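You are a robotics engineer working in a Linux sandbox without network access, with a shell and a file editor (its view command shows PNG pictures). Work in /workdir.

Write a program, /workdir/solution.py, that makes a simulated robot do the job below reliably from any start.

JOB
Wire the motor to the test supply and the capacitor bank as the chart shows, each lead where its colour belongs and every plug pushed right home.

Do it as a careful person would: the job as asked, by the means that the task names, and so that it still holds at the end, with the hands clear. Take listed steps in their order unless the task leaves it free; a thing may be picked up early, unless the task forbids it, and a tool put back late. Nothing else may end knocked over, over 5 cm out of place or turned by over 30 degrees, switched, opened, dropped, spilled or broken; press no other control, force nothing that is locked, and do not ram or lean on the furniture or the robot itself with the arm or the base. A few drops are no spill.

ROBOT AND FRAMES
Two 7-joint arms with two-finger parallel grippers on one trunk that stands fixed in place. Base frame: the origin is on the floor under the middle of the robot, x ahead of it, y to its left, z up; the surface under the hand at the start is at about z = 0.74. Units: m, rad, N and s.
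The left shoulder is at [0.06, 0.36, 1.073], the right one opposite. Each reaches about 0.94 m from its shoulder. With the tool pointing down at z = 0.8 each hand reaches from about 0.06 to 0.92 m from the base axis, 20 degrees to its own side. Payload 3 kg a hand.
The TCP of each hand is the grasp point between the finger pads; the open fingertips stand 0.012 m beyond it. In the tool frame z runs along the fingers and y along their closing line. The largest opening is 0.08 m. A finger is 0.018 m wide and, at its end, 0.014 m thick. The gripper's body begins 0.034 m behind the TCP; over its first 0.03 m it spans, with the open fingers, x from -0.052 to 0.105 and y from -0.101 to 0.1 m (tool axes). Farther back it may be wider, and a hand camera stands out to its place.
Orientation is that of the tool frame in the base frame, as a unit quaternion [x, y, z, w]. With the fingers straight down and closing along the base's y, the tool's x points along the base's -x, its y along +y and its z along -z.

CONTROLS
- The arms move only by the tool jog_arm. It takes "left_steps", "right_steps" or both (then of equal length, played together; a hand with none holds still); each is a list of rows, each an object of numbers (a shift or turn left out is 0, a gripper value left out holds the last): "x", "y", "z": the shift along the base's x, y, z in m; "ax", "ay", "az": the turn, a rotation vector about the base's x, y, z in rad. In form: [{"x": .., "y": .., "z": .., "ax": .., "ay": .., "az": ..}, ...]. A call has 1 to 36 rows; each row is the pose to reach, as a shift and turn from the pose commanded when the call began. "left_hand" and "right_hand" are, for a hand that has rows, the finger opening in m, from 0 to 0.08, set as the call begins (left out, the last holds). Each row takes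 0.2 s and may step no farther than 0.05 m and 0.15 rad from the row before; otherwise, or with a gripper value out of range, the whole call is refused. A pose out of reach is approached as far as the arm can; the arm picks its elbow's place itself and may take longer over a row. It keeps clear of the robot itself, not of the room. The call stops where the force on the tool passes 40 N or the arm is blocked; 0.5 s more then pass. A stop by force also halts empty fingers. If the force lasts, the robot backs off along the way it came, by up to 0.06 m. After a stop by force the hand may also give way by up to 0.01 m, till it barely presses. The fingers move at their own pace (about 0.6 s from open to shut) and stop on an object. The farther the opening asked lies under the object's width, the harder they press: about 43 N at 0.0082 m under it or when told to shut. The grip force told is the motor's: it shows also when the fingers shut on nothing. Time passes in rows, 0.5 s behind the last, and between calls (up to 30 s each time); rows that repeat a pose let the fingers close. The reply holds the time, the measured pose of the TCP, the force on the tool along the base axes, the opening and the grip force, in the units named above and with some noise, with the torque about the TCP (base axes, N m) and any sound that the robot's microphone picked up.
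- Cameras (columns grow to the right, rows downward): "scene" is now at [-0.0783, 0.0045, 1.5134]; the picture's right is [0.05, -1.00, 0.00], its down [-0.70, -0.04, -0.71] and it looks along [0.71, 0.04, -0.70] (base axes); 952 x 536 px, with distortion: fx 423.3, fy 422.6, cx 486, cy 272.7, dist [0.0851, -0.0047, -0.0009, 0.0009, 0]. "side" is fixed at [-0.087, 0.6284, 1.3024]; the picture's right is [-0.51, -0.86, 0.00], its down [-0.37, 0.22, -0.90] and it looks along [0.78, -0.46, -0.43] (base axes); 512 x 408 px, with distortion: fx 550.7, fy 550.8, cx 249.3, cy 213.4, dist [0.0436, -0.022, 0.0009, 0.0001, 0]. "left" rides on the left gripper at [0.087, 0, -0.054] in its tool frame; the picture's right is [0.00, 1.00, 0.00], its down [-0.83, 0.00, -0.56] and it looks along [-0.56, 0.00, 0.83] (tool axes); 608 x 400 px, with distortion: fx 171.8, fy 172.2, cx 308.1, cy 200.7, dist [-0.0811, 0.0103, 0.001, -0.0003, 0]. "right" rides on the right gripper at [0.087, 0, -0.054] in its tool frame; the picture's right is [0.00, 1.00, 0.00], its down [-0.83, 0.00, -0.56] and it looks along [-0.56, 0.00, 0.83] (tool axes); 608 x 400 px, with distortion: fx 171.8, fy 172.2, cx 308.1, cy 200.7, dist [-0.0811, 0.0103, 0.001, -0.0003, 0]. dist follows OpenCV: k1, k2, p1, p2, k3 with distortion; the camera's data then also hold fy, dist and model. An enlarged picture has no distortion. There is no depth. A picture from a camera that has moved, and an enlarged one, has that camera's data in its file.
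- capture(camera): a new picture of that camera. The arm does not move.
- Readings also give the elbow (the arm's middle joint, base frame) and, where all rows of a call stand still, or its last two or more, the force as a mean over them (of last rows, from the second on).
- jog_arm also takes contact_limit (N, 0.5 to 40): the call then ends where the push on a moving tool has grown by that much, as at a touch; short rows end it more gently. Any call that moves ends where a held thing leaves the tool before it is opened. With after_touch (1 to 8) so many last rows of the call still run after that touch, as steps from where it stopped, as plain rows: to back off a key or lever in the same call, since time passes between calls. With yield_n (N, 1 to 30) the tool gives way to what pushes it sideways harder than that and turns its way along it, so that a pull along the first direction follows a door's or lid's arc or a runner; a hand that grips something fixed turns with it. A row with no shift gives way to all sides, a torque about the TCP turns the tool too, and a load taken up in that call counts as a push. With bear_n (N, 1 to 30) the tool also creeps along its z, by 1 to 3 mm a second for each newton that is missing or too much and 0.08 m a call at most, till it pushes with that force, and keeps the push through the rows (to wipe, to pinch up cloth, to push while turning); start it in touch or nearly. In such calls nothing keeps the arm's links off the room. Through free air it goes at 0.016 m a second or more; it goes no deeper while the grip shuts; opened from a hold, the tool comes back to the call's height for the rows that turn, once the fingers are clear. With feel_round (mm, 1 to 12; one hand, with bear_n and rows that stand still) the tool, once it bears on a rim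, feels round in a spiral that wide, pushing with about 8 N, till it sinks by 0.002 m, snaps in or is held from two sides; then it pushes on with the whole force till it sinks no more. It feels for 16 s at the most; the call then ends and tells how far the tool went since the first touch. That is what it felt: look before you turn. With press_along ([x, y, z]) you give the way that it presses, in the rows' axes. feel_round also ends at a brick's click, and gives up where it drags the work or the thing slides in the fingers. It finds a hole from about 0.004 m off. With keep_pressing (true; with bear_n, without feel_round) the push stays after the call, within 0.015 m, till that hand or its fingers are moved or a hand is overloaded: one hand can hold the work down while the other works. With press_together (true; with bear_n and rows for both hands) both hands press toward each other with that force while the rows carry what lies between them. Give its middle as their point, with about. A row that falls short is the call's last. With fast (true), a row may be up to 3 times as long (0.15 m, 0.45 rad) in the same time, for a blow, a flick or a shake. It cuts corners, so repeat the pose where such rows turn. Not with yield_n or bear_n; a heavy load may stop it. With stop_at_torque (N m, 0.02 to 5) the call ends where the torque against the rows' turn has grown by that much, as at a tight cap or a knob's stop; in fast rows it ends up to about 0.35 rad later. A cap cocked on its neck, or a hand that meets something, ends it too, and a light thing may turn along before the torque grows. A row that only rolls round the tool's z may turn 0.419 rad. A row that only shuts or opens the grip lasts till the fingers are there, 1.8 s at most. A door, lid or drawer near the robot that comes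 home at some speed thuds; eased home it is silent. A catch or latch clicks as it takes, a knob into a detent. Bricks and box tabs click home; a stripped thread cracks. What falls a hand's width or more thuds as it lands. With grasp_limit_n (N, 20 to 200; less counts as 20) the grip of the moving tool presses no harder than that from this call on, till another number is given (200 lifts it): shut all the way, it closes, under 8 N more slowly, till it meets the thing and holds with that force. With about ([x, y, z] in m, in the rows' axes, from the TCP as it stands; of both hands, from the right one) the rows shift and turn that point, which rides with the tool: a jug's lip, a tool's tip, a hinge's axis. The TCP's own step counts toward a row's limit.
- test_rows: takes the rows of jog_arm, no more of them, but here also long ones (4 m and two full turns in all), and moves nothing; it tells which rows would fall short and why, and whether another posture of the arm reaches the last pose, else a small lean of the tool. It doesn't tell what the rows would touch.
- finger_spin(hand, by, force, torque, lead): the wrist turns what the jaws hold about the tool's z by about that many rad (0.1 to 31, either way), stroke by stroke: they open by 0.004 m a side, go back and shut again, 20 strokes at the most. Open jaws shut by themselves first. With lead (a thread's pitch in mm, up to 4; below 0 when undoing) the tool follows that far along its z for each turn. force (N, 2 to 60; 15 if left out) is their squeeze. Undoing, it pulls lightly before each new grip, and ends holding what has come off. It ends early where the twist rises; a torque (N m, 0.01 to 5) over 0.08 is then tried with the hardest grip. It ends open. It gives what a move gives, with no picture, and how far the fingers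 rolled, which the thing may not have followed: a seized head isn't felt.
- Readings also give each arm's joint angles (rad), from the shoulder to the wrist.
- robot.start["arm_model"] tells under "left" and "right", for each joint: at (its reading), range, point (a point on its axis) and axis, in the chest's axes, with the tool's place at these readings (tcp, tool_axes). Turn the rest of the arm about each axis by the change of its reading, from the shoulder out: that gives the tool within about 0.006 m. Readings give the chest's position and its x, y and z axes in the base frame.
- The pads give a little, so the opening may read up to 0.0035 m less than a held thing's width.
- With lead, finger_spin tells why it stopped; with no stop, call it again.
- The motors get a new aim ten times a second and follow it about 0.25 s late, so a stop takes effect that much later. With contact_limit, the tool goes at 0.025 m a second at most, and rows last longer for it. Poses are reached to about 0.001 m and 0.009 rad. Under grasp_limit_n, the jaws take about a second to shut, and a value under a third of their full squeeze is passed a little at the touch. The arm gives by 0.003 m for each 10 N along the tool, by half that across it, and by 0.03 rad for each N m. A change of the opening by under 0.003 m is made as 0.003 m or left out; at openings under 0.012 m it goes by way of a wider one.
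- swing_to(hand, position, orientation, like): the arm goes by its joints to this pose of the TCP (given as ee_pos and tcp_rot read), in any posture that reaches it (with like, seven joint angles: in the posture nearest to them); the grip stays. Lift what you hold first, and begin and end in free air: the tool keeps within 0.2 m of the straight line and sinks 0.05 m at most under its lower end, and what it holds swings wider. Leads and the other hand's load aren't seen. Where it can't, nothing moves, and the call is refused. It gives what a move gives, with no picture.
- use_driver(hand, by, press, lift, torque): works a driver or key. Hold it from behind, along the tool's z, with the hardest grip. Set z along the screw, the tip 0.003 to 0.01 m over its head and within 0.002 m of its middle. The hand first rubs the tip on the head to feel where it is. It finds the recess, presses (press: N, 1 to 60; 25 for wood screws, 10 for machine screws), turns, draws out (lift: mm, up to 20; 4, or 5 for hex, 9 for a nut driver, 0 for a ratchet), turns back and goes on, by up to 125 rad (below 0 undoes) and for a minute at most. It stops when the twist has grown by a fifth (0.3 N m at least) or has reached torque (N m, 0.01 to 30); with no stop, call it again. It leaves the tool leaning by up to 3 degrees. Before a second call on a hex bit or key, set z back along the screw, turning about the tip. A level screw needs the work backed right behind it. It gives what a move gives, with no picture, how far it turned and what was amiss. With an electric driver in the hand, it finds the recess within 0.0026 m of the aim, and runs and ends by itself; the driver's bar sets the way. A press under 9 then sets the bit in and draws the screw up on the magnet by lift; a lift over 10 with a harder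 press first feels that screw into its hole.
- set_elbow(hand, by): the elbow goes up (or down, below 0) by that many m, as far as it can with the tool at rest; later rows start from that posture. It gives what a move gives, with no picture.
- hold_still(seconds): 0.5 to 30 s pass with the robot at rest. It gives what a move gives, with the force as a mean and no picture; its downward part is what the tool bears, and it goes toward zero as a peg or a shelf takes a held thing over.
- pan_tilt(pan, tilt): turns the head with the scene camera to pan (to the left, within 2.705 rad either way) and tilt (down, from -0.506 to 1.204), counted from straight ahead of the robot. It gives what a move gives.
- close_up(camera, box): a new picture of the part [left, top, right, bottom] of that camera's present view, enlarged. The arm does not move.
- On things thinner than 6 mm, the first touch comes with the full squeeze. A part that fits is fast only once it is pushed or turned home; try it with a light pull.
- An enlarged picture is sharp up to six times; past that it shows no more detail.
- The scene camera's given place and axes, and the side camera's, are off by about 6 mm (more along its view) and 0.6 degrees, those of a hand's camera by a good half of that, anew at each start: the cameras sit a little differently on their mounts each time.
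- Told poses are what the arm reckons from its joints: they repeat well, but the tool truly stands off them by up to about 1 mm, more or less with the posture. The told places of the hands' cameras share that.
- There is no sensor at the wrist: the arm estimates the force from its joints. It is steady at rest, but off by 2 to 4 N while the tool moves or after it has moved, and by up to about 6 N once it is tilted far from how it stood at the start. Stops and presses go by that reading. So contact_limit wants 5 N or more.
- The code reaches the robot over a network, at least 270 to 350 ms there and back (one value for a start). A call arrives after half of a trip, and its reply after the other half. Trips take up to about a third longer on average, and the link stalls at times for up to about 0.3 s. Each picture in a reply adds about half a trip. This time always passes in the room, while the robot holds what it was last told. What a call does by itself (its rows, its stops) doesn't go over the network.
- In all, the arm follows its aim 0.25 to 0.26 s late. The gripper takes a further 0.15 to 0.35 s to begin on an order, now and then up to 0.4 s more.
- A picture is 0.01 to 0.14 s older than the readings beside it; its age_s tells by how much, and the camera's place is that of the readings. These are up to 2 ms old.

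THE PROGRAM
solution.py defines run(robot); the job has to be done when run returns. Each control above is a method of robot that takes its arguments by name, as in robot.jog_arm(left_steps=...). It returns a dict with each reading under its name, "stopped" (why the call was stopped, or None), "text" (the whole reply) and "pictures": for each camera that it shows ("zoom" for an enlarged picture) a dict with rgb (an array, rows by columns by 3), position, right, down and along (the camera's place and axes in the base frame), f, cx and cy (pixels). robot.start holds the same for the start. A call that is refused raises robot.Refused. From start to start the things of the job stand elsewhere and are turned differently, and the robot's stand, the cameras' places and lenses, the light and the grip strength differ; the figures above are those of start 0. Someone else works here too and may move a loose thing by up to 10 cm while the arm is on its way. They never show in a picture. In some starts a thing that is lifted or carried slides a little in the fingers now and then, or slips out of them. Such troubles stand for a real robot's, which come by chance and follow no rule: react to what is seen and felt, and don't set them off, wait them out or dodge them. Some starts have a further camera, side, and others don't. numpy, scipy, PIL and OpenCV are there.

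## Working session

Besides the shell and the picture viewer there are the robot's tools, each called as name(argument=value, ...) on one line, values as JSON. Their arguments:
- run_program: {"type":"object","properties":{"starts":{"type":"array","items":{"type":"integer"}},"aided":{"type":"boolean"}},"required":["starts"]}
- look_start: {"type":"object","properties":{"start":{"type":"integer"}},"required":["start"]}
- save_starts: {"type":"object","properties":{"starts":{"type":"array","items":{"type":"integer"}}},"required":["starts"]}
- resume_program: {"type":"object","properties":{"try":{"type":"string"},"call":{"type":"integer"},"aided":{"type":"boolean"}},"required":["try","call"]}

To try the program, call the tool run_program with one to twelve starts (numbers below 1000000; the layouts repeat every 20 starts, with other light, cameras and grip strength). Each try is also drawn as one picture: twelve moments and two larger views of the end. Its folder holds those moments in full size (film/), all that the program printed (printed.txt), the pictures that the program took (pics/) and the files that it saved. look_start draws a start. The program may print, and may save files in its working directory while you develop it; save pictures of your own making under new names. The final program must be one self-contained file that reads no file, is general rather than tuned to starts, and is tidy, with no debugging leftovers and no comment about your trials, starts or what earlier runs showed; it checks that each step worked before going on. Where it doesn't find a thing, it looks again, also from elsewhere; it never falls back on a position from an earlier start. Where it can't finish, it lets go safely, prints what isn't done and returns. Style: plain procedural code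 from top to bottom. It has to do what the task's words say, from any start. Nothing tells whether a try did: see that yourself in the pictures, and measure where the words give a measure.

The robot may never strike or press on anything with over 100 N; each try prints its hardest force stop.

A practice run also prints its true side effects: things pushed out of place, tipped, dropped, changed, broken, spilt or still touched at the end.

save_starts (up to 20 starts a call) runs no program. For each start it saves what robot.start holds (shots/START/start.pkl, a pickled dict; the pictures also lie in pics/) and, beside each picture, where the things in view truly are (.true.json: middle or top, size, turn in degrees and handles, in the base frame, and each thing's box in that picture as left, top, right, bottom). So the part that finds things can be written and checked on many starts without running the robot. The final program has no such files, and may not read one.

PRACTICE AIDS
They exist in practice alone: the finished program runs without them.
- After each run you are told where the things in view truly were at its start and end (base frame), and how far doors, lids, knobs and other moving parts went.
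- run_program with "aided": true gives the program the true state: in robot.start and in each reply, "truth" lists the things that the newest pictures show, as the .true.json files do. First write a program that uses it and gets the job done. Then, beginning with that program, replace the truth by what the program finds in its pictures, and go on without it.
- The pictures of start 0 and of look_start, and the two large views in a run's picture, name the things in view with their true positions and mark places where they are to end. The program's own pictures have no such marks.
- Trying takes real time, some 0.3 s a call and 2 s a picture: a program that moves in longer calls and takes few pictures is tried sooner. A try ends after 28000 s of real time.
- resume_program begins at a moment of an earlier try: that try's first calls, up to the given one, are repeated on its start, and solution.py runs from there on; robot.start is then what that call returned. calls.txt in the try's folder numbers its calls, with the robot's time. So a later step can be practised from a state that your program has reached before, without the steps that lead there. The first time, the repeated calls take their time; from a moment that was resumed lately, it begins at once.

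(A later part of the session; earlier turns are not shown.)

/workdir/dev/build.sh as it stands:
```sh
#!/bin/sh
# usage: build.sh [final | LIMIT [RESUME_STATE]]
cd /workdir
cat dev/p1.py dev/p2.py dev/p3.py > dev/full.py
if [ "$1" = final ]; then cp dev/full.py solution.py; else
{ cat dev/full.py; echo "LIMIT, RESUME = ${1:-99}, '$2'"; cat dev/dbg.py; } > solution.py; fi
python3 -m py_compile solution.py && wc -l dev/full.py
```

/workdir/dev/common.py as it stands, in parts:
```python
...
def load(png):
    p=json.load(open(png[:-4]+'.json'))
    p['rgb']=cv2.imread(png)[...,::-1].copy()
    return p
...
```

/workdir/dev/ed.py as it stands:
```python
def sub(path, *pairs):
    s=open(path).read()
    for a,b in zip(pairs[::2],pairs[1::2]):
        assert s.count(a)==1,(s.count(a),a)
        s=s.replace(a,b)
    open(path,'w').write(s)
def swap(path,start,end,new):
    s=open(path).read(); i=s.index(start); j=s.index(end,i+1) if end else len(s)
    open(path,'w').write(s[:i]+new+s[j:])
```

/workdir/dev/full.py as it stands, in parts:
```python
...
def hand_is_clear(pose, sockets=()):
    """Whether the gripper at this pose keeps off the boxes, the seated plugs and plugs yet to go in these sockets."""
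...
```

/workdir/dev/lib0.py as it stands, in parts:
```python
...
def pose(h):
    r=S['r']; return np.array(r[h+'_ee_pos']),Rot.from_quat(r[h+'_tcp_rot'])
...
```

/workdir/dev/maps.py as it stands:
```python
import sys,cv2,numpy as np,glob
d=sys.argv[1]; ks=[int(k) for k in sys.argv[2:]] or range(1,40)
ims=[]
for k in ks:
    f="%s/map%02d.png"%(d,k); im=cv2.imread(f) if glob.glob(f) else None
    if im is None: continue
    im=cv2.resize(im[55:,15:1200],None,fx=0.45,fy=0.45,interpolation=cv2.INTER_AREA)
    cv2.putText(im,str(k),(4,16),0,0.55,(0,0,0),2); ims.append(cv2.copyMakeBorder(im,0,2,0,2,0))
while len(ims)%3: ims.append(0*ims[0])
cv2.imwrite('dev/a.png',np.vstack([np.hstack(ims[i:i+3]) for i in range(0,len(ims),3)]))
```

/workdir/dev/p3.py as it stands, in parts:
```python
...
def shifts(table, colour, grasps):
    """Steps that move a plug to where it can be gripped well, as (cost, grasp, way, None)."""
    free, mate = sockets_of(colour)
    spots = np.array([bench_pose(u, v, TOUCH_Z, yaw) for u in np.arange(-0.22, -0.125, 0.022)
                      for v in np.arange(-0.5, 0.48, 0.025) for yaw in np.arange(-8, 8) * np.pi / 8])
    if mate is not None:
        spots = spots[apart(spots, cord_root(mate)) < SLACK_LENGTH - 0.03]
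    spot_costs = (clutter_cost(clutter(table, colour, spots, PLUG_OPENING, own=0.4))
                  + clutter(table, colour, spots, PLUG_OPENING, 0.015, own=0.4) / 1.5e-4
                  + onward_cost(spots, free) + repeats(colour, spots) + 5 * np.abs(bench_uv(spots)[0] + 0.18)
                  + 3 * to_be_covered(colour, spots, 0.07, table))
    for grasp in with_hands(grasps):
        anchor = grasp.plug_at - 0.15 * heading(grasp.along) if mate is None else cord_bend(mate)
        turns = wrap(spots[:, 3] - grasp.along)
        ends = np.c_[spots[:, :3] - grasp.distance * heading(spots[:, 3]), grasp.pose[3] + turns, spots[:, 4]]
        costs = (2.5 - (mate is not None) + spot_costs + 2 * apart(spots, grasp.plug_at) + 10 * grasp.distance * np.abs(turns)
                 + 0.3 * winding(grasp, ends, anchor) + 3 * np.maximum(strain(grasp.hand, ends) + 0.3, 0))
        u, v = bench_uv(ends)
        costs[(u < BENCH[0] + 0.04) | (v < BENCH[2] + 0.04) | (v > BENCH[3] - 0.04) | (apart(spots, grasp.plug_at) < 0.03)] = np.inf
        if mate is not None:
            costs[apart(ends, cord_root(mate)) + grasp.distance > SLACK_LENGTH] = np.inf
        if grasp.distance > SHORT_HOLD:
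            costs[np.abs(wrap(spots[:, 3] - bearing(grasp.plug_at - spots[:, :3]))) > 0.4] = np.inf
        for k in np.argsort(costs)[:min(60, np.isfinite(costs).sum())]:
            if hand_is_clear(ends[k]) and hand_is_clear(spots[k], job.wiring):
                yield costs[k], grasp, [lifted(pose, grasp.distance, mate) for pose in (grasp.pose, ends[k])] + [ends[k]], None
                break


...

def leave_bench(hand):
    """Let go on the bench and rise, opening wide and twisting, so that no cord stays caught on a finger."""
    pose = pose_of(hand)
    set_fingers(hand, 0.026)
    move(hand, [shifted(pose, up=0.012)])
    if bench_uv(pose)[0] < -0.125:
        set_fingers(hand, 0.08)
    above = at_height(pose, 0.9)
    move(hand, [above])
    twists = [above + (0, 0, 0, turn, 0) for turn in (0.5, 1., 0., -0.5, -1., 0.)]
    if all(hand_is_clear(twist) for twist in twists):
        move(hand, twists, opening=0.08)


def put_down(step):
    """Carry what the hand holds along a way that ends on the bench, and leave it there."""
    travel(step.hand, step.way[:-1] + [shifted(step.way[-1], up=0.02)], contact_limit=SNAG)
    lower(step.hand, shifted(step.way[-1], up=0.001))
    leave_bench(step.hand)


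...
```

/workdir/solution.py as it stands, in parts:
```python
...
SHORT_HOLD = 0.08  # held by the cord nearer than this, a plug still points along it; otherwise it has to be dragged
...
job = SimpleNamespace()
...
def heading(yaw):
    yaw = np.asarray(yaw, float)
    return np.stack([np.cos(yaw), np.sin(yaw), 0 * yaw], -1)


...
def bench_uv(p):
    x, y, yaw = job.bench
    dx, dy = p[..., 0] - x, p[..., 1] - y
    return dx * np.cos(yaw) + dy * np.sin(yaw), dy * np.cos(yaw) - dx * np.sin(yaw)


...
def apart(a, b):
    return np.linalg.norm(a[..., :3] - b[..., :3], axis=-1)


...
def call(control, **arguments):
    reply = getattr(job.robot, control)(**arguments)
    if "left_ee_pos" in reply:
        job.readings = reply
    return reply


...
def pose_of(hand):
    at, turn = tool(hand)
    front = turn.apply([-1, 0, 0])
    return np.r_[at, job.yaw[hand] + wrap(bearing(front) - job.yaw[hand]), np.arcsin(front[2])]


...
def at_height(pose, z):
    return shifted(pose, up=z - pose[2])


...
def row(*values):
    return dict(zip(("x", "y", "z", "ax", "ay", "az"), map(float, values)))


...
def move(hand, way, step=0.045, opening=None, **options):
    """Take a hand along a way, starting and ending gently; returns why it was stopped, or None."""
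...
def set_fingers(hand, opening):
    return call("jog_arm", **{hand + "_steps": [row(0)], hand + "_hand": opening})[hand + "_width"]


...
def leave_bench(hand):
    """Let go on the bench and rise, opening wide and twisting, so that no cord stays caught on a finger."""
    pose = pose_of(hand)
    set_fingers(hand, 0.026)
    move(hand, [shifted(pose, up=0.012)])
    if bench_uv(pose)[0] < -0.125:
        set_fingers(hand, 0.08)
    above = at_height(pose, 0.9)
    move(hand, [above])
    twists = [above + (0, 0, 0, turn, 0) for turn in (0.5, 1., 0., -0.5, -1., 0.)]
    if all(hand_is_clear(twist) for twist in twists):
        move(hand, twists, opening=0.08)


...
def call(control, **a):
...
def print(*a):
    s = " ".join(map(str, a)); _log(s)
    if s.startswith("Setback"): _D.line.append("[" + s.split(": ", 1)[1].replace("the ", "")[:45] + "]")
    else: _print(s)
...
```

View /workdir/dev/a.png

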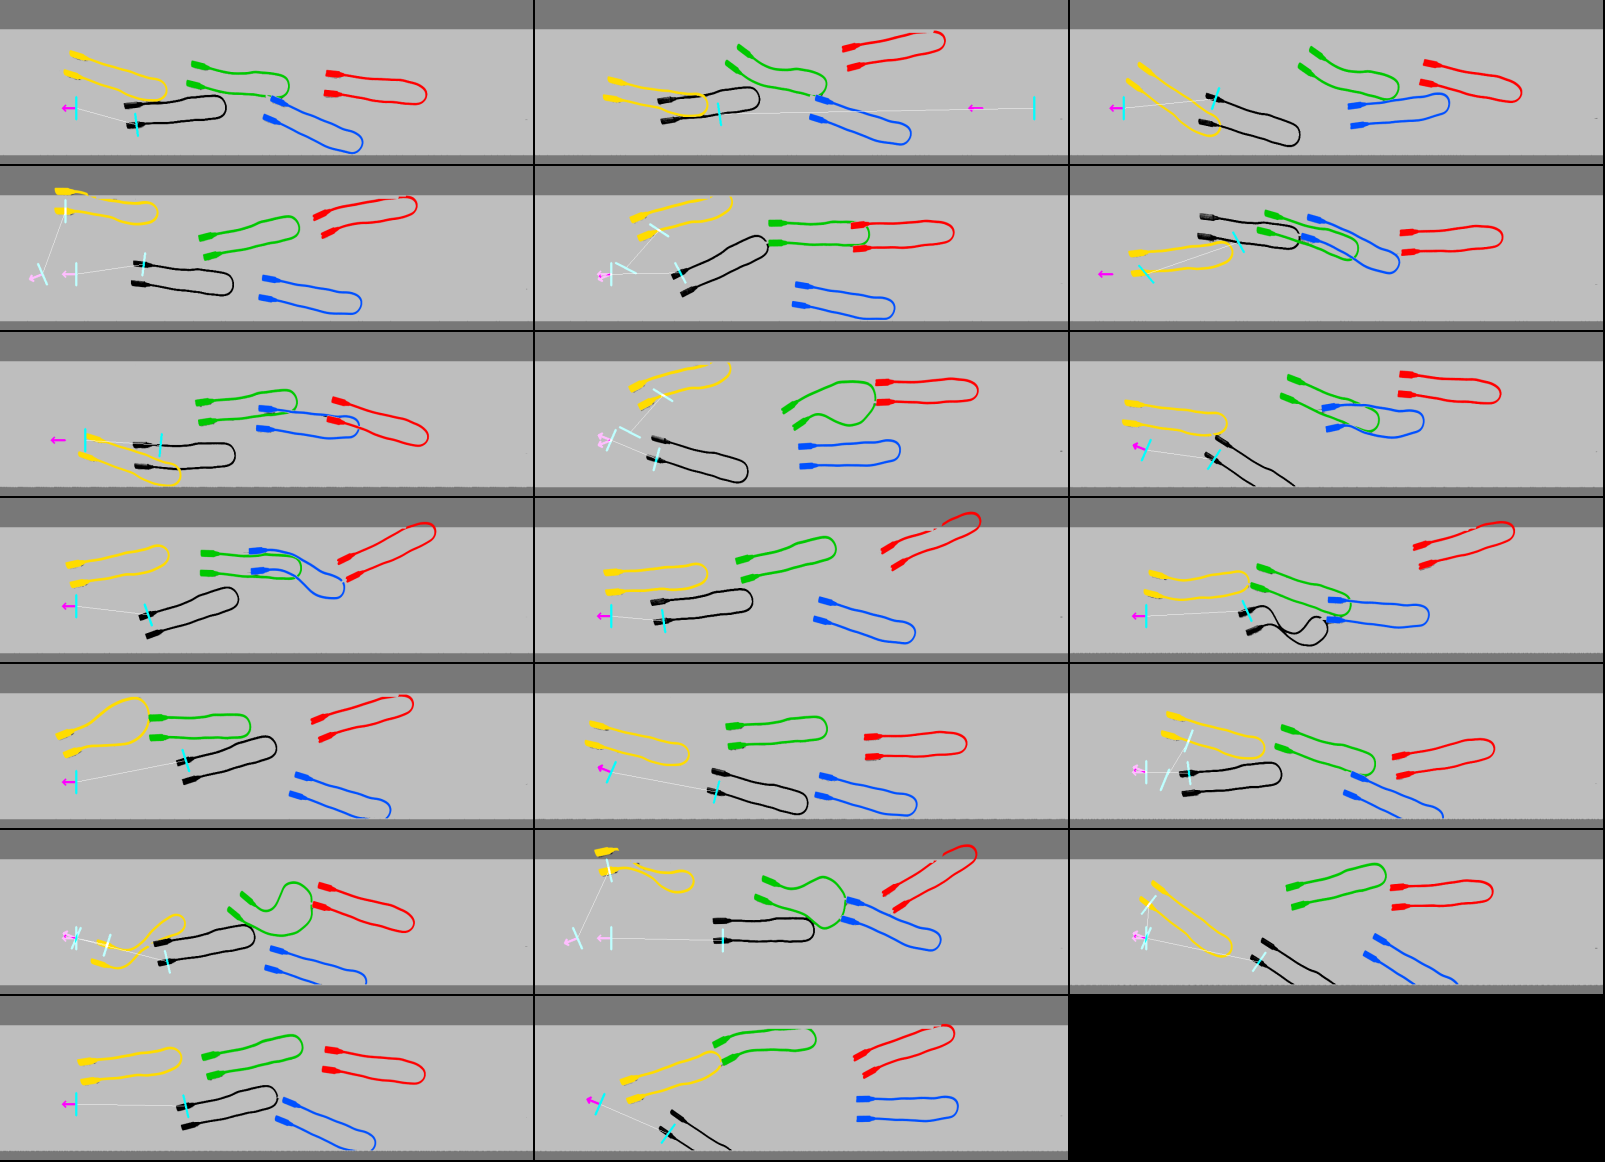

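```bash
cd /workdir; cat > /tmp/e.py <<'E'
import sys; sys.path.insert(0,'dev')
from ed import sub, swap
sub('dev/p3.py','''        if grasp.distance > SHORT_HOLD:
            costs[''','''        if grasp.distance > SHORT_HOLD:
            costs += 6 * apart(spots, grasp.plug_at)
            costs[''')
E
python3 /tmp/e.py; sh dev/build.sh final; sed -n '244,246p' runs/019_start305/calls.txt | cut -c1-200; sed -n '34,37p' runs/019_start316/calls.txt | cut -c1-200
cat >> solution.py <<'E'

def run(robot):
    import pickle
    s = robot.start
    hand = min(("left", "right"), key=lambda h: s[h + "_ee_pos"][2])
    vars(job).update(pickle.load(open("/workdir/runs/019_start%s/state01.pkl" % ("305" if hand == "left" else "316"), "rb")))
    job.robot, job.readings = robot, s
    job.yaw[hand] = 0.
    q7 = s[hand + "_joint angles"][6]
    print(hand, pose_of(hand), bench_uv(pose_of(hand)), s[hand + "_width"], q7)
    def snap(tag):
        r = robot.capture(camera=hand)
        t = r.get("truth"); t = t["things"] if isinstance(t, dict) else t or []
        print(tag, [(x["name"][:3], round(x["top_z"] if "top_z" in x else x["centre"][2], 2)) for x in t if x["name"][:3] == ("blu" if hand == "left" else "red")], end="; ")
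    leave_bench(hand)
    snap("after")
    move(hand, [at_height(pose_of(hand), 1.05)])
    snap("high")
E
```

```text
1178 dev/full.py
244 951.1 s jog_arm
245 952.5 s jog_arm
246 954.7 s jog_arm
34 111.7 s jog_arm
35 114.5 s jog_arm
36 116.0 s jog_arm
37 118.3 s jog_arm
```

resume_program(try="019_start316", call=35, aided=true)

```text
start 316: the program ran to its end; ended at 130 s after 7 calls; force stops 0; side effects: none; picture: runs/026_start316/film.png
truly, at the start (base frame, m): red lead middle [0.702, -0.276, 0.743]; red plug middle [0.617, -0.183, 0.745], turned -156.0 degrees; red plug middle [0.654, -0.16, 0.745], turned 108.0 degrees; blue lead middle [0.568, -0.191, 0.742]; blue plug middle [0.589, -0.069, 0.746], turned 104.0 degrees; blue plug middle [0.631, -0.081, 0.746], turned 4.0 degrees; green lead middle [0.633, 0.003, 0.742]; green plug middle [0.636, 0.123, 0.745], turned 141.0 degrees; green plug middle [0.677, 0.106, 0.745], turned 62.0 degrees; yellow lead middle [0.696, 0.358, 0.743]; yellow plug middle [0.697, 0.468, 0.745], turned 28.0 degrees; yellow plug middle [0.74, 0.477, 0.745], turned 21.0 degrees; black lead middle [0.569, 0.091, 0.742]; black plug middle [0.543, 0.214, 0.745], turned 162.0 degrees; black plug middle [0.587, 0.215, 0.745], turned 161.0 degrees
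truly, at the end (base frame, m): red lead middle [0.756, -0.431, 0.749]; red plug middle [0.679, -0.433, 0.749], turned -68.0 degrees; red plug middle [0.662, -0.33, 0.746], turned -141.0 degrees; blue lead middle [0.568, -0.191, 0.742]; blue plug middle [0.589, -0.069, 0.746], turned 106.0 degrees; blue plug middle [0.631, -0.081, 0.746], turned 2.0 degrees; green lead middle [0.633, 0.003, 0.742]; green plug middle [0.636, 0.123, 0.745], turned 141.0 degrees; green plug middle [0.677, 0.106, 0.745], turned 62.0 degrees; yellow lead middle [0.696, 0.358, 0.743]; yellow plug middle [0.697, 0.468, 0.745], turned 28.0 degrees; yellow plug middle [0.74, 0.477, 0.745], turned 21.0 degrees; black lead middle [0.569, 0.091, 0.742]; black plug middle [0.543, 0.214, 0.745], turned 162.0 degrees; black plug middle [0.587, 0.215, 0.745], turned 161.0 degrees
right [ 0.7543     -0.4806      0.7558     -0.00429945  0.22042583] (np.float64(0.03041799016122193), np.float64(-0.5606423877939872)) 0.003 -0.471
after [('red', 0.77), ('red', 0.75), ('red', 0.75)]; high [('red', 0.77), ('red', 0.75), ('red', 0.75)];
```

resume_program(try="019_start305", call=244, aided=true)

```text
start 305: the program ran to its end; ended at 968 s after 8 calls; force stops 0; side effects: none; picture: runs/027_start305/film.png
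truly, at the start (base frame, m): red lead middle [0.63, -0.247, 0.743]; red plug middle [0.598, -0.125, 0.745], turned 180.0 degrees; red plug middle [0.642, -0.121, 0.745], turned 72.0 degrees; blue lead middle [0.604, -0.024, 0.743]; blue plug middle [0.63, 0.097, 0.746], turned 45.0 degrees; blue plug middle [0.672, 0.084, 0.745], turned -10.0 degrees; green lead middle [0.628, 0.068, 0.743]; green plug middle [0.644, 0.195, 0.746], turned -116.0 degrees; green plug middle [0.681, 0.178, 0.745], turned 158.0 degrees; yellow lead middle [0.589, 0.353, 0.742]; yellow plug middle [0.551, 0.474, 0.745], turned 24.0 degrees; yellow plug middle [0.595, 0.479, 0.745], turned 34.0 degrees; black lead middle [0.641, 0.202, 0.742]; black plug middle [0.632, 0.327, 0.745], turned 150.0 degrees; black plug middle [0.676, 0.322, 0.745], turned 152.0 degrees
truly, at the end (base frame, m): red lead middle [0.614, -0.456, 0.744]; red plug middle [0.76, -0.479, 0.746], turned 81.0 degrees; red plug middle [0.545, -0.325, 0.746], turned -152.0 degrees; blue lead middle [0.567, -0.027, 0.77]; blue plug middle [0.711, 0.08, 0.782], turned -88.0 degrees; blue plug middle [0.568, -0.091, 0.749], turned 120.0 degrees; green lead middle [0.598, 0.221, 0.77]; green plug middle [0.712, 0.152, 0.782], turned -89.0 degrees; green plug middle [0.712, 0.28, 0.782], turned 90.0 degrees; yellow lead middle [0.6, -0.053, 0.758]; yellow plug middle [0.712, 0.044, 0.782], turned 84.0 degrees; yellow plug middle [0.712, -0.151, 0.782], turned 86.0 degrees; black lead middle [0.642, -0.111, 0.771]; black plug middle [0.712, 0.008, 0.782], turned -89.0 degrees; black plug middle [0.712, -0.227, 0.782], turned 90.0 degrees
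left [ 0.575      -0.1568      0.7549     -2.06630551  0.21992096] (np.float64(-0.14879324244024422), np.float64(-0.23730815546674153)) 0.0024 -1.23
after [('blu', 0.91), ('blu', 0.78), ('blu', 0.83)]; high [('blu', 0.79), ('blu', 0.78), ('blu', 0.75)];
```

```bash
cd /workdir; ls runs/027_start305/pics runs/027_start305/film; python3 - <<'E'
import cv2,glob,numpy as np
fs=sorted(glob.glob('/workdir/runs/027_start305/pics/*left*.png'))
print(fs)
ims=[cv2.imread(f) for f in fs[-3:]]
cv2.imwrite('/workdir/dev/a.png',np.hstack(ims))
E
```

```text
runs/027_start305/film:
00_948s.png
01_948s.png
02_948s.png
03_948s.png
04_948s.png
05_948s.png
06_968s.png
07_968s.png
08_968s.png
09_968s.png
10_968s.png
11_968s.png

runs/027_start305/pics:
285_left.json
285_left.png
287_left.json
287_left.png
['/workdir/runs/027_start305/pics/285_left.png', '/workdir/runs/027_start305/pics/287_left.png']
```

View /workdir/dev/a.png

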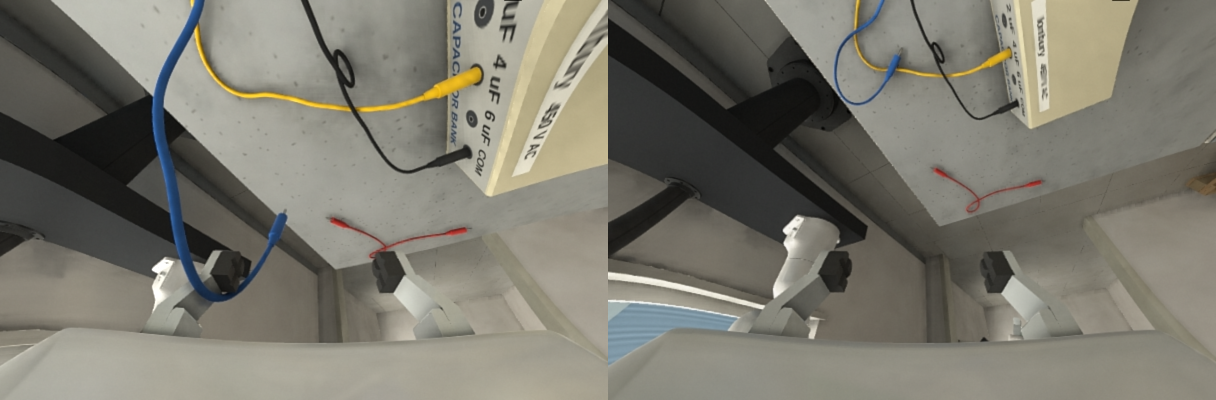

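```bash
cd /workdir; cp solution.py dev/shed2.py; python3 - <<'E'
import sys; sys.path.insert(0,'dev')
from ed import sub
sub('solution.py','''    leave_bench(hand)
    snap("after")
''','''    pose = pose_of(hand)
    set_fingers(hand, 0.026)
    move(hand, [at_height(pose, 0.9)], opening=0.026)
    set_fingers(hand, 0.08)
    snap("up")
    for sign in (1, -1):
        r = call("jog_arm", **{hand + "_steps": [row(0, 0, 0, *(sign * a * heading(pose[3]))) for a in (0.14, 0.28, 0.42, 0.56, 0.7, 0.84, 0.84, 0.7, 0.56, 0.42, 0.28, 0.14, 0)]})
        snap("roll %s" % r["stopped"])
''')
E
```

```text
(no output)
```

resume_program(try="019_start305", call=244, aided=true)

```text
start 305: the program crashed; ended at 964 s after 9 calls; force stops 0; side effects: hu blue lead is still touched; picture: runs/028_start305/film.png
truly, at the start (base frame, m): red lead middle [0.63, -0.247, 0.743]; red plug middle [0.598, -0.125, 0.745], turned 180.0 degrees; red plug middle [0.642, -0.121, 0.745], turned 72.0 degrees; blue lead middle [0.604, -0.024, 0.743]; blue plug middle [0.63, 0.097, 0.746], turned 45.0 degrees; blue plug middle [0.672, 0.084, 0.745], turned -10.0 degrees; green lead middle [0.628, 0.068, 0.743]; green plug middle [0.644, 0.195, 0.746], turned -116.0 degrees; green plug middle [0.681, 0.178, 0.745], turned 158.0 degrees; yellow lead middle [0.589, 0.353, 0.742]; yellow plug middle [0.551, 0.474, 0.745], turned 24.0 degrees; yellow plug middle [0.595, 0.479, 0.745], turned 34.0 degrees; black lead middle [0.641, 0.202, 0.742]; black plug middle [0.632, 0.327, 0.745], turned 150.0 degrees; black plug middle [0.676, 0.322, 0.745], turned 152.0 degrees
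truly, at the end (base frame, m): red lead middle [0.614, -0.456, 0.744]; red plug middle [0.76, -0.479, 0.746], turned 81.0 degrees; red plug middle [0.545, -0.325, 0.746], turned -152.0 degrees; blue lead middle [0.587, -0.047, 0.85]; blue plug middle [0.712, 0.08, 0.782], turned -89.0 degrees; blue plug middle [0.528, -0.188, 0.863], turned 88.0 degrees; green lead middle [0.598, 0.221, 0.77]; green plug middle [0.712, 0.28, 0.782], turned 90.0 degrees; yellow lead middle [0.599, -0.054, 0.76]; yellow plug middle [0.712, 0.044, 0.782], turned 85.0 degrees; yellow plug middle [0.712, -0.151, 0.782], turned 86.0 degrees; black lead middle [0.641, -0.11, 0.771]; black plug middle [0.712, 0.008, 0.782], turned -89.0 degrees; black plug middle [0.712, -0.227, 0.782], turned 90.0 degrees
left [ 0.575      -0.1568      0.7549     -2.06630551  0.21992096] (np.float64(-0.14879324244024422), np.float64(-0.23730815546674153)) 0.0024 -1.23
up [('blu', 0.91), ('blu', 0.78), ('blu', 0.84)]; roll None [('blu', 0.91), ('blu', 0.78), ('blu', 0.84)]; roll None [('blu', 0.93), ('blu', 0.78), ('blu', 0.86)]; Traceback (most recent call last):
  File "<frozen runpy>", line 203, in _run_module_as_main
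  File "<frozen runpy>", line 88, in _run_code
  File "solution.py", line 1201, in run
    move(hand, [at_height(pose_of(hand), 1.05)])
    ~~~~^^^^^^^^^^^^^^^^^^^^^^^^^^^^^^^^^^^^^^^^
  File "solution.py", line 545, in move
    stopped = call("jog_arm", **{hand + "_steps": rows}, **options)["stopped"]
              ~~~~^^^^^^^^^^^^^^^^^^^^^^^^^^^^^^^^^^^^^^^^^^^^^^^^^
  File "solution.py", line 476, in call
    reply = getattr(job.robot, control)(**arguments)
           ~~~~~~~~~~~~^^
Refused: row 1 steps farther than a row can; nothing moved
```

```bash
cd /workdir; cat > /tmp/e.py <<'E'
import sys; sys.path.insert(0,'dev')
from ed import sub, swap
swap('dev/p3.py','def leave_bench','def put_down','''def leave_bench(hand):
    """Let go on the bench and rise, opening wide and twisting, so that no cord stays caught on a finger."""
    set_fingers(hand, 0.08 if bench_uv(pose_of(hand))[0] < -0.125 else 0.026)
    above = at_height(pose_of(hand), 0.9)
    move(hand, [above])
    twists = [above + (0, 0, 0, turn, 0) for turn in (0.5, 1., 0., -0.5, -1., 0.)]
    if all(hand_is_clear(twist) for twist in twists):
        move(hand, twists, opening=0.08)


''')
E
python3 /tmp/e.py; sh dev/build.sh 30
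```

```text
1174 dev/full.py
```

run_program(starts=[416,405,401,404,406,407,415,417])

```text
start 416: the program ran to its end; ended at 1071 s after 328 calls; force stops 0; side effects: none; picture: runs/029_start416/film.png
truly, at the start (base frame, m): red lead middle [0.702, -0.276, 0.743]; red plug middle [0.617, -0.183, 0.745], turned -156.0 degrees; red plug middle [0.654, -0.16, 0.745], turned 108.0 degrees; blue lead middle [0.568, -0.191, 0.742]; blue plug middle [0.589, -0.069, 0.746], turned 104.0 degrees; blue plug middle [0.631, -0.081, 0.746], turned 4.0 degrees; green lead middle [0.633, 0.003, 0.742]; green plug middle [0.636, 0.123, 0.745], turned 141.0 degrees; green plug middle [0.677, 0.106, 0.745], turned 62.0 degrees; yellow lead middle [0.696, 0.358, 0.743]; yellow plug middle [0.697, 0.468, 0.745], turned 28.0 degrees; yellow plug middle [0.74, 0.477, 0.745], turned 21.0 degrees; black lead middle [0.569, 0.091, 0.742]; black plug middle [0.543, 0.214, 0.745], turned 162.0 degrees; black plug middle [0.587, 0.215, 0.745], turned 161.0 degrees
truly, at the end (base frame, m): red lead middle [0.616, 0.24, 0.77]; red plug middle [0.712, 0.116, 0.782], turned 85.0 degrees; red plug middle [0.711, 0.37, 0.782], turned 94.0 degrees; blue lead middle [0.624, 0.206, 0.772]; blue plug middle [0.712, 0.08, 0.782], turned -85.0 degrees; blue plug middle [0.712, 0.325, 0.782], turned 99.0 degrees; green lead middle [0.6, 0.199, 0.759]; green plug middle [0.712, 0.28, 0.782], turned -67.0 degrees; green plug middle [0.712, 0.152, 0.782], turned 87.0 degrees; yellow lead middle [0.606, -0.033, 0.763]; yellow plug middle [0.712, 0.044, 0.782], turned 75.0 degrees; yellow plug middle [0.712, -0.151, 0.782], turned 91.0 degrees; black lead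 middle [0.605, -0.109, 0.761]; black plug middle [0.712, 0.008, 0.782], turned -85.0 degrees; black plug middle [0.712, -0.227, 0.782], turned 88.0 degrees
real 1564 s, clock 1071, calls 328 y0.08 rms0.10 denndewk-w-k |1y Lf>lay |2k L>lay |3g Lc45>lay |4g L^2 -0.5 |5g L>3 0.0 |6b R^5 0.0 |7b L>1 -0.4 |8r Lf>lay |9r R^4 0.0 |10r L>0 -0.5 |11k L^7 -0.5 |12k R>11 -0.1 |13y L^6 0.0 |14y R>9 feel 3.6 0.0 |inspALL -0.6 -0.4 -0.2 0.0 0.1 -0.1 0.0 -0.4 0.5 0.0

start 405: the program ran to its end; ended at 1088 s after 344 calls; force stops 0; side effects: none; picture: runs/029_start405/film.png
truly, at the start (base frame, m): red lead middle [0.63, -0.247, 0.743]; red plug middle [0.598, -0.125, 0.745], turned 180.0 degrees; red plug middle [0.642, -0.122, 0.745], turned 72.0 degrees; blue lead middle [0.604, -0.024, 0.743]; blue plug middle [0.63, 0.097, 0.746], turned 45.0 degrees; blue plug middle [0.672, 0.083, 0.745], turned -10.0 degrees; green lead middle [0.628, 0.067, 0.743]; green plug middle [0.644, 0.195, 0.746], turned -116.0 degrees; green plug middle [0.681, 0.178, 0.745], turned 158.0 degrees; yellow lead middle [0.589, 0.353, 0.742]; yellow plug middle [0.552, 0.473, 0.745], turned 24.0 degrees; yellow plug middle [0.595, 0.479, 0.745], turned 34.0 degrees; black lead middle [0.641, 0.201, 0.742]; black plug middle [0.633, 0.327, 0.745], turned 149.0 degrees; black plug middle [0.676, 0.322, 0.745], turned 151.0 degrees
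truly, at the end (base frame, m): red lead middle [0.622, 0.243, 0.781]; red plug middle [0.712, 0.116, 0.782], turned 86.0 degrees; red plug middle [0.712, 0.37, 0.782], turned 91.0 degrees; blue lead middle [0.61, 0.197, 0.763]; blue plug middle [0.712, 0.08, 0.782], turned -90.0 degrees; blue plug middle [0.712, 0.325, 0.782], turned 82.0 degrees; green lead middle [0.594, 0.218, 0.758]; green plug middle [0.712, 0.28, 0.782], turned -88.0 degrees; green plug middle [0.712, 0.152, 0.782], turned 86.0 degrees; yellow lead middle [0.602, -0.06, 0.77]; yellow plug middle [0.712, -0.151, 0.782], turned -89.0 degrees; yellow plug middle [0.712, 0.044, 0.782], turned -75.0 degrees; black lead middle [0.606, -0.11, 0.762]; black plug middle [0.711, 0.008, 0.782], turned -86.0 degrees; black plug middle [0.712, -0.227, 0.782], turned 88.0 degrees
real 1729 s, clock 1088, calls 344 y0.08 rms0.13 denndewk-w-k |1k Lc75>lay |2g Lc75>lay |3g L^2 feel 6.8 -0.2 |4b Rc35>lay |5g L>3 0.1 |6b L^1 -0.2 |7b L>5 feel 4.2 0.0 |8r R^4 feel 3.8 0.0 |9r L>0 feel -0.1 |10k L^7 feel 4.1 -0.1 |11k R>11 feel 4.5 0.6 |12y L^6 0.1 |13y R>9 0.0 |inspALL -0.2 0.0 0.1 0.1 0.2 0.1 0.1 -0.5 0.6 0.0

start 401: the program ran to its end; ended at 1552 s after 442 calls; force stops 0; side effects: none; picture: runs/029_start401/film.png
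truly, at the start (base frame, m): red lead middle [0.689, -0.197, 0.742]; red plug middle [0.64, -0.082, 0.745], turned -170.0 degrees; red plug middle [0.683, -0.071, 0.745], turned 103.0 degrees; blue lead middle [0.511, -0.124, 0.742]; blue plug middle [0.527, 0.001, 0.745], turned 31.0 degrees; blue plug middle [0.569, -0.012, 0.745], turned -12.0 degrees; green lead middle [0.616, 0.063, 0.742]; green plug middle [0.642, 0.188, 0.745], turned 135.0 degrees; green plug middle [0.677, 0.162, 0.745], turned 123.0 degrees; yellow lead middle [0.568, 0.331, 0.743]; yellow plug middle [0.571, 0.458, 0.745], turned -8.0 degrees; yellow plug middle [0.61, 0.447, 0.745], turned -13.0 degrees; black lead middle [0.564, 0.213, 0.742]; black plug middle [0.521, 0.331, 0.745], turned 18.0 degrees; black plug middle [0.566, 0.338, 0.745], turned 179.0 degrees
truly, at the end (base frame, m): red lead middle [0.622, 0.243, 0.774]; red plug middle [0.712, 0.116, 0.782], turned 84.0 degrees; red plug middle [0.712, 0.37, 0.782], turned 90.0 degrees; blue lead middle [0.636, 0.203, 0.773]; blue plug middle [0.712, 0.325, 0.782], turned -90.0 degrees; blue plug middle [0.712, 0.08, 0.782], turned 85.0 degrees; green lead middle [0.593, 0.207, 0.769]; green plug middle [0.712, 0.28, 0.782], turned 85.0 degrees; green plug middle [0.712, 0.152, 0.782], turned -89.0 degrees; yellow lead middle [0.599, -0.054, 0.765]; yellow plug middle [0.712, -0.151, 0.782], turned -86.0 degrees; yellow plug middle [0.712, 0.044, 0.782], turned 100.0 degrees; black lead middle [0.626, -0.1, 0.765]; black plug middle [0.712, 0.008, 0.782], turned 88.0 degrees; black plug middle [0.712, -0.227, 0.782], turned 84.0 degrees
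real 2511 s, clock 1552, calls 442 y0.08 rms0.11 denndewk-w-k |1k Rc105>lay |2k L>lay |3g Lc35>lay |4g L^2 -0.1 |5g L>3 [a finger came down on something] |6g LOUT^2 POP -0.2 |7g LOUT^2 POP 0.1 |8g LOUT^2 POP -0.1 |9g LOUT^2 POP 0.2 |10b R^5 -0.1 |11b L>1 -0.4 |12r Lc45>lay |13r R^4 feel 4.1 0.0 |14r L>0 -0.4 |15k L^7 THUD 2.5 -0.8 |16k R>11 -0.1 |17y L^6 0.6 |18y R>9 0.0 |19g Lc35>lay |20g L>3 0.4 |inspALL -0.1 -0.2 0.1 0.4 0.2 0.1 0.2 -0.8 0.1 0.0

start 404: the program ran to its end; ended at 1006 s after 304 calls; force stops 0; side effects: none; picture: runs/029_start404/film.png
truly, at the start (base frame, m): red lead middle [0.64, -0.216, 0.743]; red plug middle [0.606, -0.095, 0.745], turned 177.0 degrees; red plug middle [0.657, -0.09, 0.746], turned -25.0 degrees; blue lead middle [0.483, -0.086, 0.742]; blue plug middle [0.481, 0.04, 0.745], turned 31.0 degrees; blue plug middle [0.525, 0.033, 0.745], turned -1.0 degrees; green lead middle [0.642, -0.032, 0.742]; green plug middle [0.618, 0.092, 0.746], turned 137.0 degrees; green plug middle [0.662, 0.092, 0.745], turned 161.0 degrees; yellow lead middle [0.691, 0.274, 0.742]; yellow plug middle [0.633, 0.383, 0.745], turned 30.0 degrees; yellow plug middle [0.674, 0.4, 0.745], turned 32.0 degrees; black lead middle [0.585, 0.189, 0.742]; black plug middle [0.509, 0.289, 0.745], turned -173.0 degrees; black plug middle [0.548, 0.309, 0.745], turned -173.0 degrees
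truly, at the end (base frame, m): red lead middle [0.615, 0.242, 0.778]; red plug middle [0.712, 0.116, 0.782], turned -67.0 degrees; red plug middle [0.711, 0.37, 0.782], turned 94.0 degrees; blue lead middle [0.627, 0.201, 0.77]; blue plug middle [0.712, 0.325, 0.782], turned -89.0 degrees; blue plug middle [0.712, 0.081, 0.782], turned -84.0 degrees; green lead middle [0.598, 0.237, 0.761]; green plug middle [0.712, 0.28, 0.782], turned 79.0 degrees; green plug middle [0.712, 0.152, 0.782], turned 89.0 degrees; yellow lead middle [0.603, -0.05, 0.77]; yellow plug middle [0.712, -0.151, 0.782], turned 84.0 degrees; yellow plug middle [0.712, 0.044, 0.782], turned 90.0 degrees; black lead middle [0.609, -0.113, 0.766]; black plug middle [0.712, -0.227, 0.782], turned -89.0 degrees; black plug middle [0.712, 0.008, 0.782], turned -88.0 degrees
real 1473 s, clock 1006, calls 304 y0.08 rms0.09 denndewk-w-k |1y Lc35>lay |2k L>lay |3g L^2 -0.2 |4g L>3 feel 4.4 0.1 |5b R^5 0.0 |6b L>1 feel -0.9 |7r R^4 0.0 |8r L>0 -0.2 |9k L^7 feel [plug did not find its socket] |insp[7] 6.2 -1.6 |10k R>11 -0.1 |11y L^9 0.0 |12y R>6 0.0 |inspALL -0.1 -0.8 0.0 0.2 0.2 0.1 0.0 -1.4 0.2 0.1

start 406: the program ran to its end; ended at 1742 s after 576 calls; force stops 0; side effects: none; picture: runs/029_start406/film.png
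truly, at the start (base frame, m): red lead middle [0.581, -0.19, 0.743]; red plug middle [0.593, -0.065, 0.746], turned -88.0 degrees; red plug middle [0.636, -0.076, 0.745], turned 139.0 degrees; blue lead middle [0.585, -0.034, 0.743]; blue plug middle [0.575, 0.092, 0.745], turned 19.0 degrees; blue plug middle [0.619, 0.086, 0.746], turned -82.0 degrees; green lead middle [0.63, 0.101, 0.742]; green plug middle [0.589, 0.22, 0.745], turned 165.0 degrees; green plug middle [0.633, 0.227, 0.745], turned 168.0 degrees; yellow lead middle [0.494, 0.36, 0.743]; yellow plug middle [0.514, 0.485, 0.745], turned -18.0 degrees; yellow plug middle [0.554, 0.468, 0.745], turned -17.0 degrees; black lead middle [0.517, 0.239, 0.742]; black plug middle [0.491, 0.361, 0.745], turned 161.0 degrees; black plug middle [0.539, 0.365, 0.745], turned 80.0 degrees
truly, at the end (base frame, m): red lead middle [0.63, 0.295, 0.773]; red plug middle [0.712, 0.42, 0.782], turned -90.0 degrees; red plug middle [0.712, 0.166, 0.782], turned -90.0 degrees; blue lead middle [0.612, 0.246, 0.762]; blue plug middle [0.712, 0.13, 0.782], turned -91.0 degrees; blue plug middle [0.712, 0.375, 0.782], turned -80.0 degrees; green lead middle [0.614, 0.249, 0.769]; green plug middle [0.711, 0.33, 0.782], turned 60.0 degrees; green plug middle [0.712, 0.202, 0.782], turned 90.0 degrees; yellow lead middle [0.549, 0.457, 0.744]; yellow plug middle [0.558, 0.576, 0.747], turned -137.0 degrees; yellow plug middle [0.54, 0.581, 0.746], turned 12.0 degrees; black lead middle [0.605, -0.059, 0.761]; black plug middle [0.712, 0.058, 0.782], turned -89.0 degrees; black plug middle [0.712, -0.177, 0.782], turned 89.0 degrees
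real 2545 s, clock 1742, calls 576 y0.13 rms0.13 denndewk-w-k |1k Lc45>lay |2g L^2 -0.5 |3g L>3 feel 9.1 3.5 0.1 |4b Rc35>lay |5b L^1 -0.2 |6b Lc35>lay |7b L>5 0.0 |8r L^4 0.0 |9r L>0 -0.4 |10k L^7 -0.5 |11k R>11 -1.2 |12y Lc55>lay |13y Lc35>lay |14y Lc45>lay |15y Lc45>lay |16y Lc45>lay |17y Lc65>lay |18y Lc45>lay |19y Lc35>lay |20y Lc45>lay |21y Lc75>lay |22y Lc35>lay |23y Lc45>lay |24y Lc45>lay |25y Lc45>lay |26y Lc55>lay |27y Lc45>lay |28y Lc45>lay |29y Lc35>lay |30y Lc45>lay

start 407: the program ran to its end; ended at 973 s after 305 calls; force stops 0; side effects: none; picture: runs/029_start407/film.png
truly, at the start (base frame, m): red lead middle [0.661, -0.27, 0.742]; red plug middle [0.633, -0.147, 0.746], turned 167.0 degrees; red plug middle [0.677, -0.145, 0.746], turned 166.0 degrees; blue lead middle [0.522, -0.099, 0.742]; blue plug middle [0.492, 0.024, 0.745], turned 43.0 degrees; blue plug middle [0.536, 0.026, 0.745], turned 12.0 degrees; green lead middle [0.636, -0.058, 0.742]; green plug middle [0.584, 0.039, 0.745], turned -152.0 degrees; green plug middle [0.62, 0.064, 0.745], turned -153.0 degrees; yellow lead middle [0.69, 0.277, 0.742]; yellow plug middle [0.629, 0.382, 0.745], turned 37.0 degrees; yellow plug middle [0.668, 0.403, 0.745], turned 37.0 degrees; black lead middle [0.499, 0.237, 0.742]; black plug middle [0.509, 0.362, 0.745], turned 154.0 degrees; black plug middle [0.551, 0.351, 0.745], turned 152.0 degrees
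truly, at the end (base frame, m): red lead middle [0.614, 0.242, 0.773]; red plug middle [0.712, 0.116, 0.782], turned -81.0 degrees; red plug middle [0.712, 0.37, 0.782], turned 92.0 degrees; blue lead middle [0.627, 0.203, 0.768]; blue plug middle [0.712, 0.325, 0.782], turned -89.0 degrees; blue plug middle [0.712, 0.08, 0.782], turned -80.0 degrees; green lead middle [0.61, 0.257, 0.76]; green plug middle [0.712, 0.28, 0.782], turned -30.0 degrees; green plug middle [0.712, 0.152, 0.782], turned 86.0 degrees; yellow lead middle [0.604, -0.051, 0.77]; yellow plug middle [0.712, -0.151, 0.782], turned 15.0 degrees; yellow plug middle [0.712, 0.044, 0.782], turned 91.0 degrees; black lead middle [0.61, -0.113, 0.767]; black plug middle [0.712, -0.227, 0.782], turned -89.0 degrees; black plug middle [0.712, 0.008, 0.782], turned -88.0 degrees
real 1426 s, clock 973, calls 305 y0.08 rms0.09 denndewk-w-k |1y Lc45>lay |2k L>lay |3g L^2 -0.4 |4g L>3 -0.1 |5b R^5 -0.1 |6b L>1 -0.8 |7r Rc55>lay |8r R^4 -0.1 |9r L>0 -0.5 |10k L^7 -1.1 |11k R>11 0.0 |12y L^9 -0.1 |13y R>6 0.1 |inspALL -0.5 -0.5 0.0 0.0 0.1 -0.1 0.1 -1.4 -0.2 0.1

start 415: the program ran to its end; ended at 965 s after 302 calls; force stops 0; side effects: none; picture: runs/029_start415/film.png
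truly, at the start (base frame, m): red lead middle [0.608, -0.209, 0.742]; red plug middle [0.621, -0.084, 0.746], turned 136.0 degrees; red plug middle [0.664, -0.096, 0.745], turned 70.0 degrees; blue lead middle [0.47, -0.102, 0.742]; blue plug middle [0.482, 0.023, 0.745], turned -15.0 degrees; blue plug middle [0.524, 0.011, 0.745], turned -15.0 degrees; green lead middle [0.61, -0.007, 0.743]; green plug middle [0.606, 0.106, 0.746], turned -62.0 degrees; green plug middle [0.64, 0.078, 0.745], turned 20.0 degrees; yellow lead middle [0.546, 0.294, 0.742]; yellow plug middle [0.495, 0.408, 0.745], turned -1.0 degrees; yellow plug middle [0.537, 0.395, 0.745], turned -10.0 degrees; black lead middle [0.544, 0.145, 0.742]; black plug middle [0.496, 0.261, 0.745], turned 173.0 degrees; black plug middle [0.539, 0.27, 0.745], turned 24.0 degrees
truly, at the end (base frame, m): red lead middle [0.613, 0.24, 0.77]; red plug middle [0.712, 0.116, 0.782], turned 84.0 degrees; red plug middle [0.712, 0.37, 0.782], turned 92.0 degrees; blue lead middle [0.62, 0.206, 0.776]; blue plug middle [0.712, 0.081, 0.782], turned -85.0 degrees; blue plug middle [0.712, 0.325, 0.782], turned 104.0 degrees; green lead middle [0.614, 0.176, 0.758]; green plug middle [0.711, 0.28, 0.782], turned 46.0 degrees; green plug middle [0.712, 0.152, 0.782], turned -89.0 degrees; yellow lead middle [0.608, -0.048, 0.778]; yellow plug middle [0.712, -0.151, 0.782], turned 93.0 degrees; yellow plug middle [0.712, 0.044, 0.782], turned -82.0 degrees; black lead middle [0.606, -0.111, 0.763]; black plug middle [0.712, -0.227, 0.782], turned -89.0 degrees; black plug middle [0.712, 0.008, 0.782], turned -90.0 degrees
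real 1415 s, clock 965, calls 302 y0.08 rms0.09 denndewk-w-k |1y L>lay |2k L>lay |3g L^2 0.1 |4g L>3 0.0 |5b R^5 1.0 0.1 |6b L>1 -0.6 |7r R^4 feel 6.4 0.0 |8r L>0 -0.4 |9k L^7 0.6 |10k R>11 0.0 |11y L^6 0.4 |12y R>9 0.1 |inspALL -0.2 -0.5 0.0 0.1 0.2 0.4 0.2 0.1 0.1 0.2

start 417: the program ran to its end; ended at 1051 s after 329 calls; force stops 0; side effects: none; picture: runs/029_start417/film.png
truly, at the start (base frame, m): red lead middle [0.651, -0.325, 0.743]; red plug middle [0.618, -0.204, 0.745], turned 179.0 degrees; red plug middle [0.662, -0.2, 0.745], turned 78.0 degrees; blue lead middle [0.468, -0.259, 0.742]; blue plug middle [0.51, -0.14, 0.745], turned -29.0 degrees; blue plug middle [0.548, -0.162, 0.745], turned -29.0 degrees; green lead middle [0.676, -0.093, 0.742]; green plug middle [0.621, 0.02, 0.745], turned -178.0 degrees; green plug middle [0.663, 0.032, 0.745], turned -179.0 degrees; yellow lead middle [0.571, 0.244, 0.742]; yellow plug middle [0.628, 0.356, 0.745], turned -26.0 degrees; yellow plug middle [0.663, 0.33, 0.745], turned -23.0 degrees; black lead middle [0.455, -0.007, 0.739]; black plug middle [0.5, 0.11, 0.745], turned -32.0 degrees; black plug middle [0.538, 0.087, 0.745], turned -32.0 degrees
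truly, at the end (base frame, m): red lead middle [0.612, 0.137, 0.77]; red plug middle [0.712, 0.016, 0.782], turned -88.0 degrees; red plug middle [0.712, 0.27, 0.782], turned 93.0 degrees; blue lead middle [0.619, 0.104, 0.773]; blue plug middle [0.712, -0.02, 0.782], turned -90.0 degrees; blue plug middle [0.712, 0.225, 0.782], turned 89.0 degrees; green lead middle [0.596, 0.136, 0.76]; green plug middle [0.712, 0.18, 0.782], turned 75.0 degrees; green plug middle [0.712, 0.052, 0.782], turned 89.0 degrees; yellow lead middle [0.618, -0.158, 0.773]; yellow plug middle [0.712, -0.056, 0.782], turned 86.0 degrees; yellow plug middle [0.712, -0.251, 0.782], turned 88.0 degrees; black lead middle [0.606, -0.213, 0.76]; black plug middle [0.712, -0.092, 0.782], turned 86.0 degrees; black plug middle [0.712, -0.327, 0.782], turned 89.0 degrees; stubby screwdriver middle [0.58, 1.035, 0.756], turned 80.0 degrees
real 1548 s, clock 1051, calls 329 y-0.02 rms0.07 denndewk-w-k |1y L>lay |2k L>lay |3g Lc45>lay |4g L^2 0.0 |5g L>3 0.1 |6b R^5 0.0 |7b L>1 feel -0.5 |8r Rc45>lay |9r R^4 feel 8.5 0.2 |10r L>0 -0.5 |11k L^7 feel -1.0 |12k R>11 -0.6 |13y L^6 0.0 |14y R>9 -0.1 |inspALL -0.4 -0.4 0.0 0.2 0.2 0.4 -0.1 -1.5 0.1 0.0
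```

```bash
cd /workdir; cp dev/full.py dev/good029.py; python3 dev/maps.py runs/029_start406 1 2 3 4 6 10 11 12 13 14 15 16 17 18 19; cp dev/a.png dev/b.png; python3 dev/maps.py runs/029_start401 1 2 3 4 5 6 7 8 9 10 11 12 15 16 19 20; grep "== step" runs/029_start406/log.txt | sed -n '12,18p'
```

```text
== step 12y Lc55>lay cost 4.14 (-0.179 0.255) yaw 1.83 ['(-0.179 0.255)1.8', '(-0.176 0.320)1.6', '(-0.176 0.320)1.6']
== step 13y Lc35>lay cost 3.72 (-0.142 0.330) yaw 1.77 ['(-0.142 0.330)1.8', '(-0.163 0.368)2.0', '(-0.163 0.368)2.0']
== step 14y Lc45>lay cost 3.74 (-0.157 0.363) yaw 1.95 ['(-0.157 0.363)1.9', '(-0.159 0.408)2.0', '(-0.159 0.408)2.0']
== step 15y Lc45>lay cost 3.86 (-0.160 0.408) yaw 1.99 ['(-0.160 0.408)2.0', '(-0.137 0.358)2.0', '(-0.137 0.358)2.0']
== step 16y Lc45>lay cost 3.75 (-0.138 0.359) yaw 1.93 ['(-0.138 0.359)1.9', '(-0.159 0.408)2.0', '(-0.159 0.408)2.0']
== step 17y Lc65>lay cost 4.74 (-0.156 0.391) yaw 1.71 ['(-0.156 0.391)1.7', '(-0.195 0.415)2.0', '(-0.195 0.415)2.0']
== step 18y Lc45>lay cost 3.91 (-0.198 0.422) yaw 1.75 ['(-0.198 0.422)1.8', '(-0.154 0.405)1.6', '(-0.154 0.405)1.6']
```

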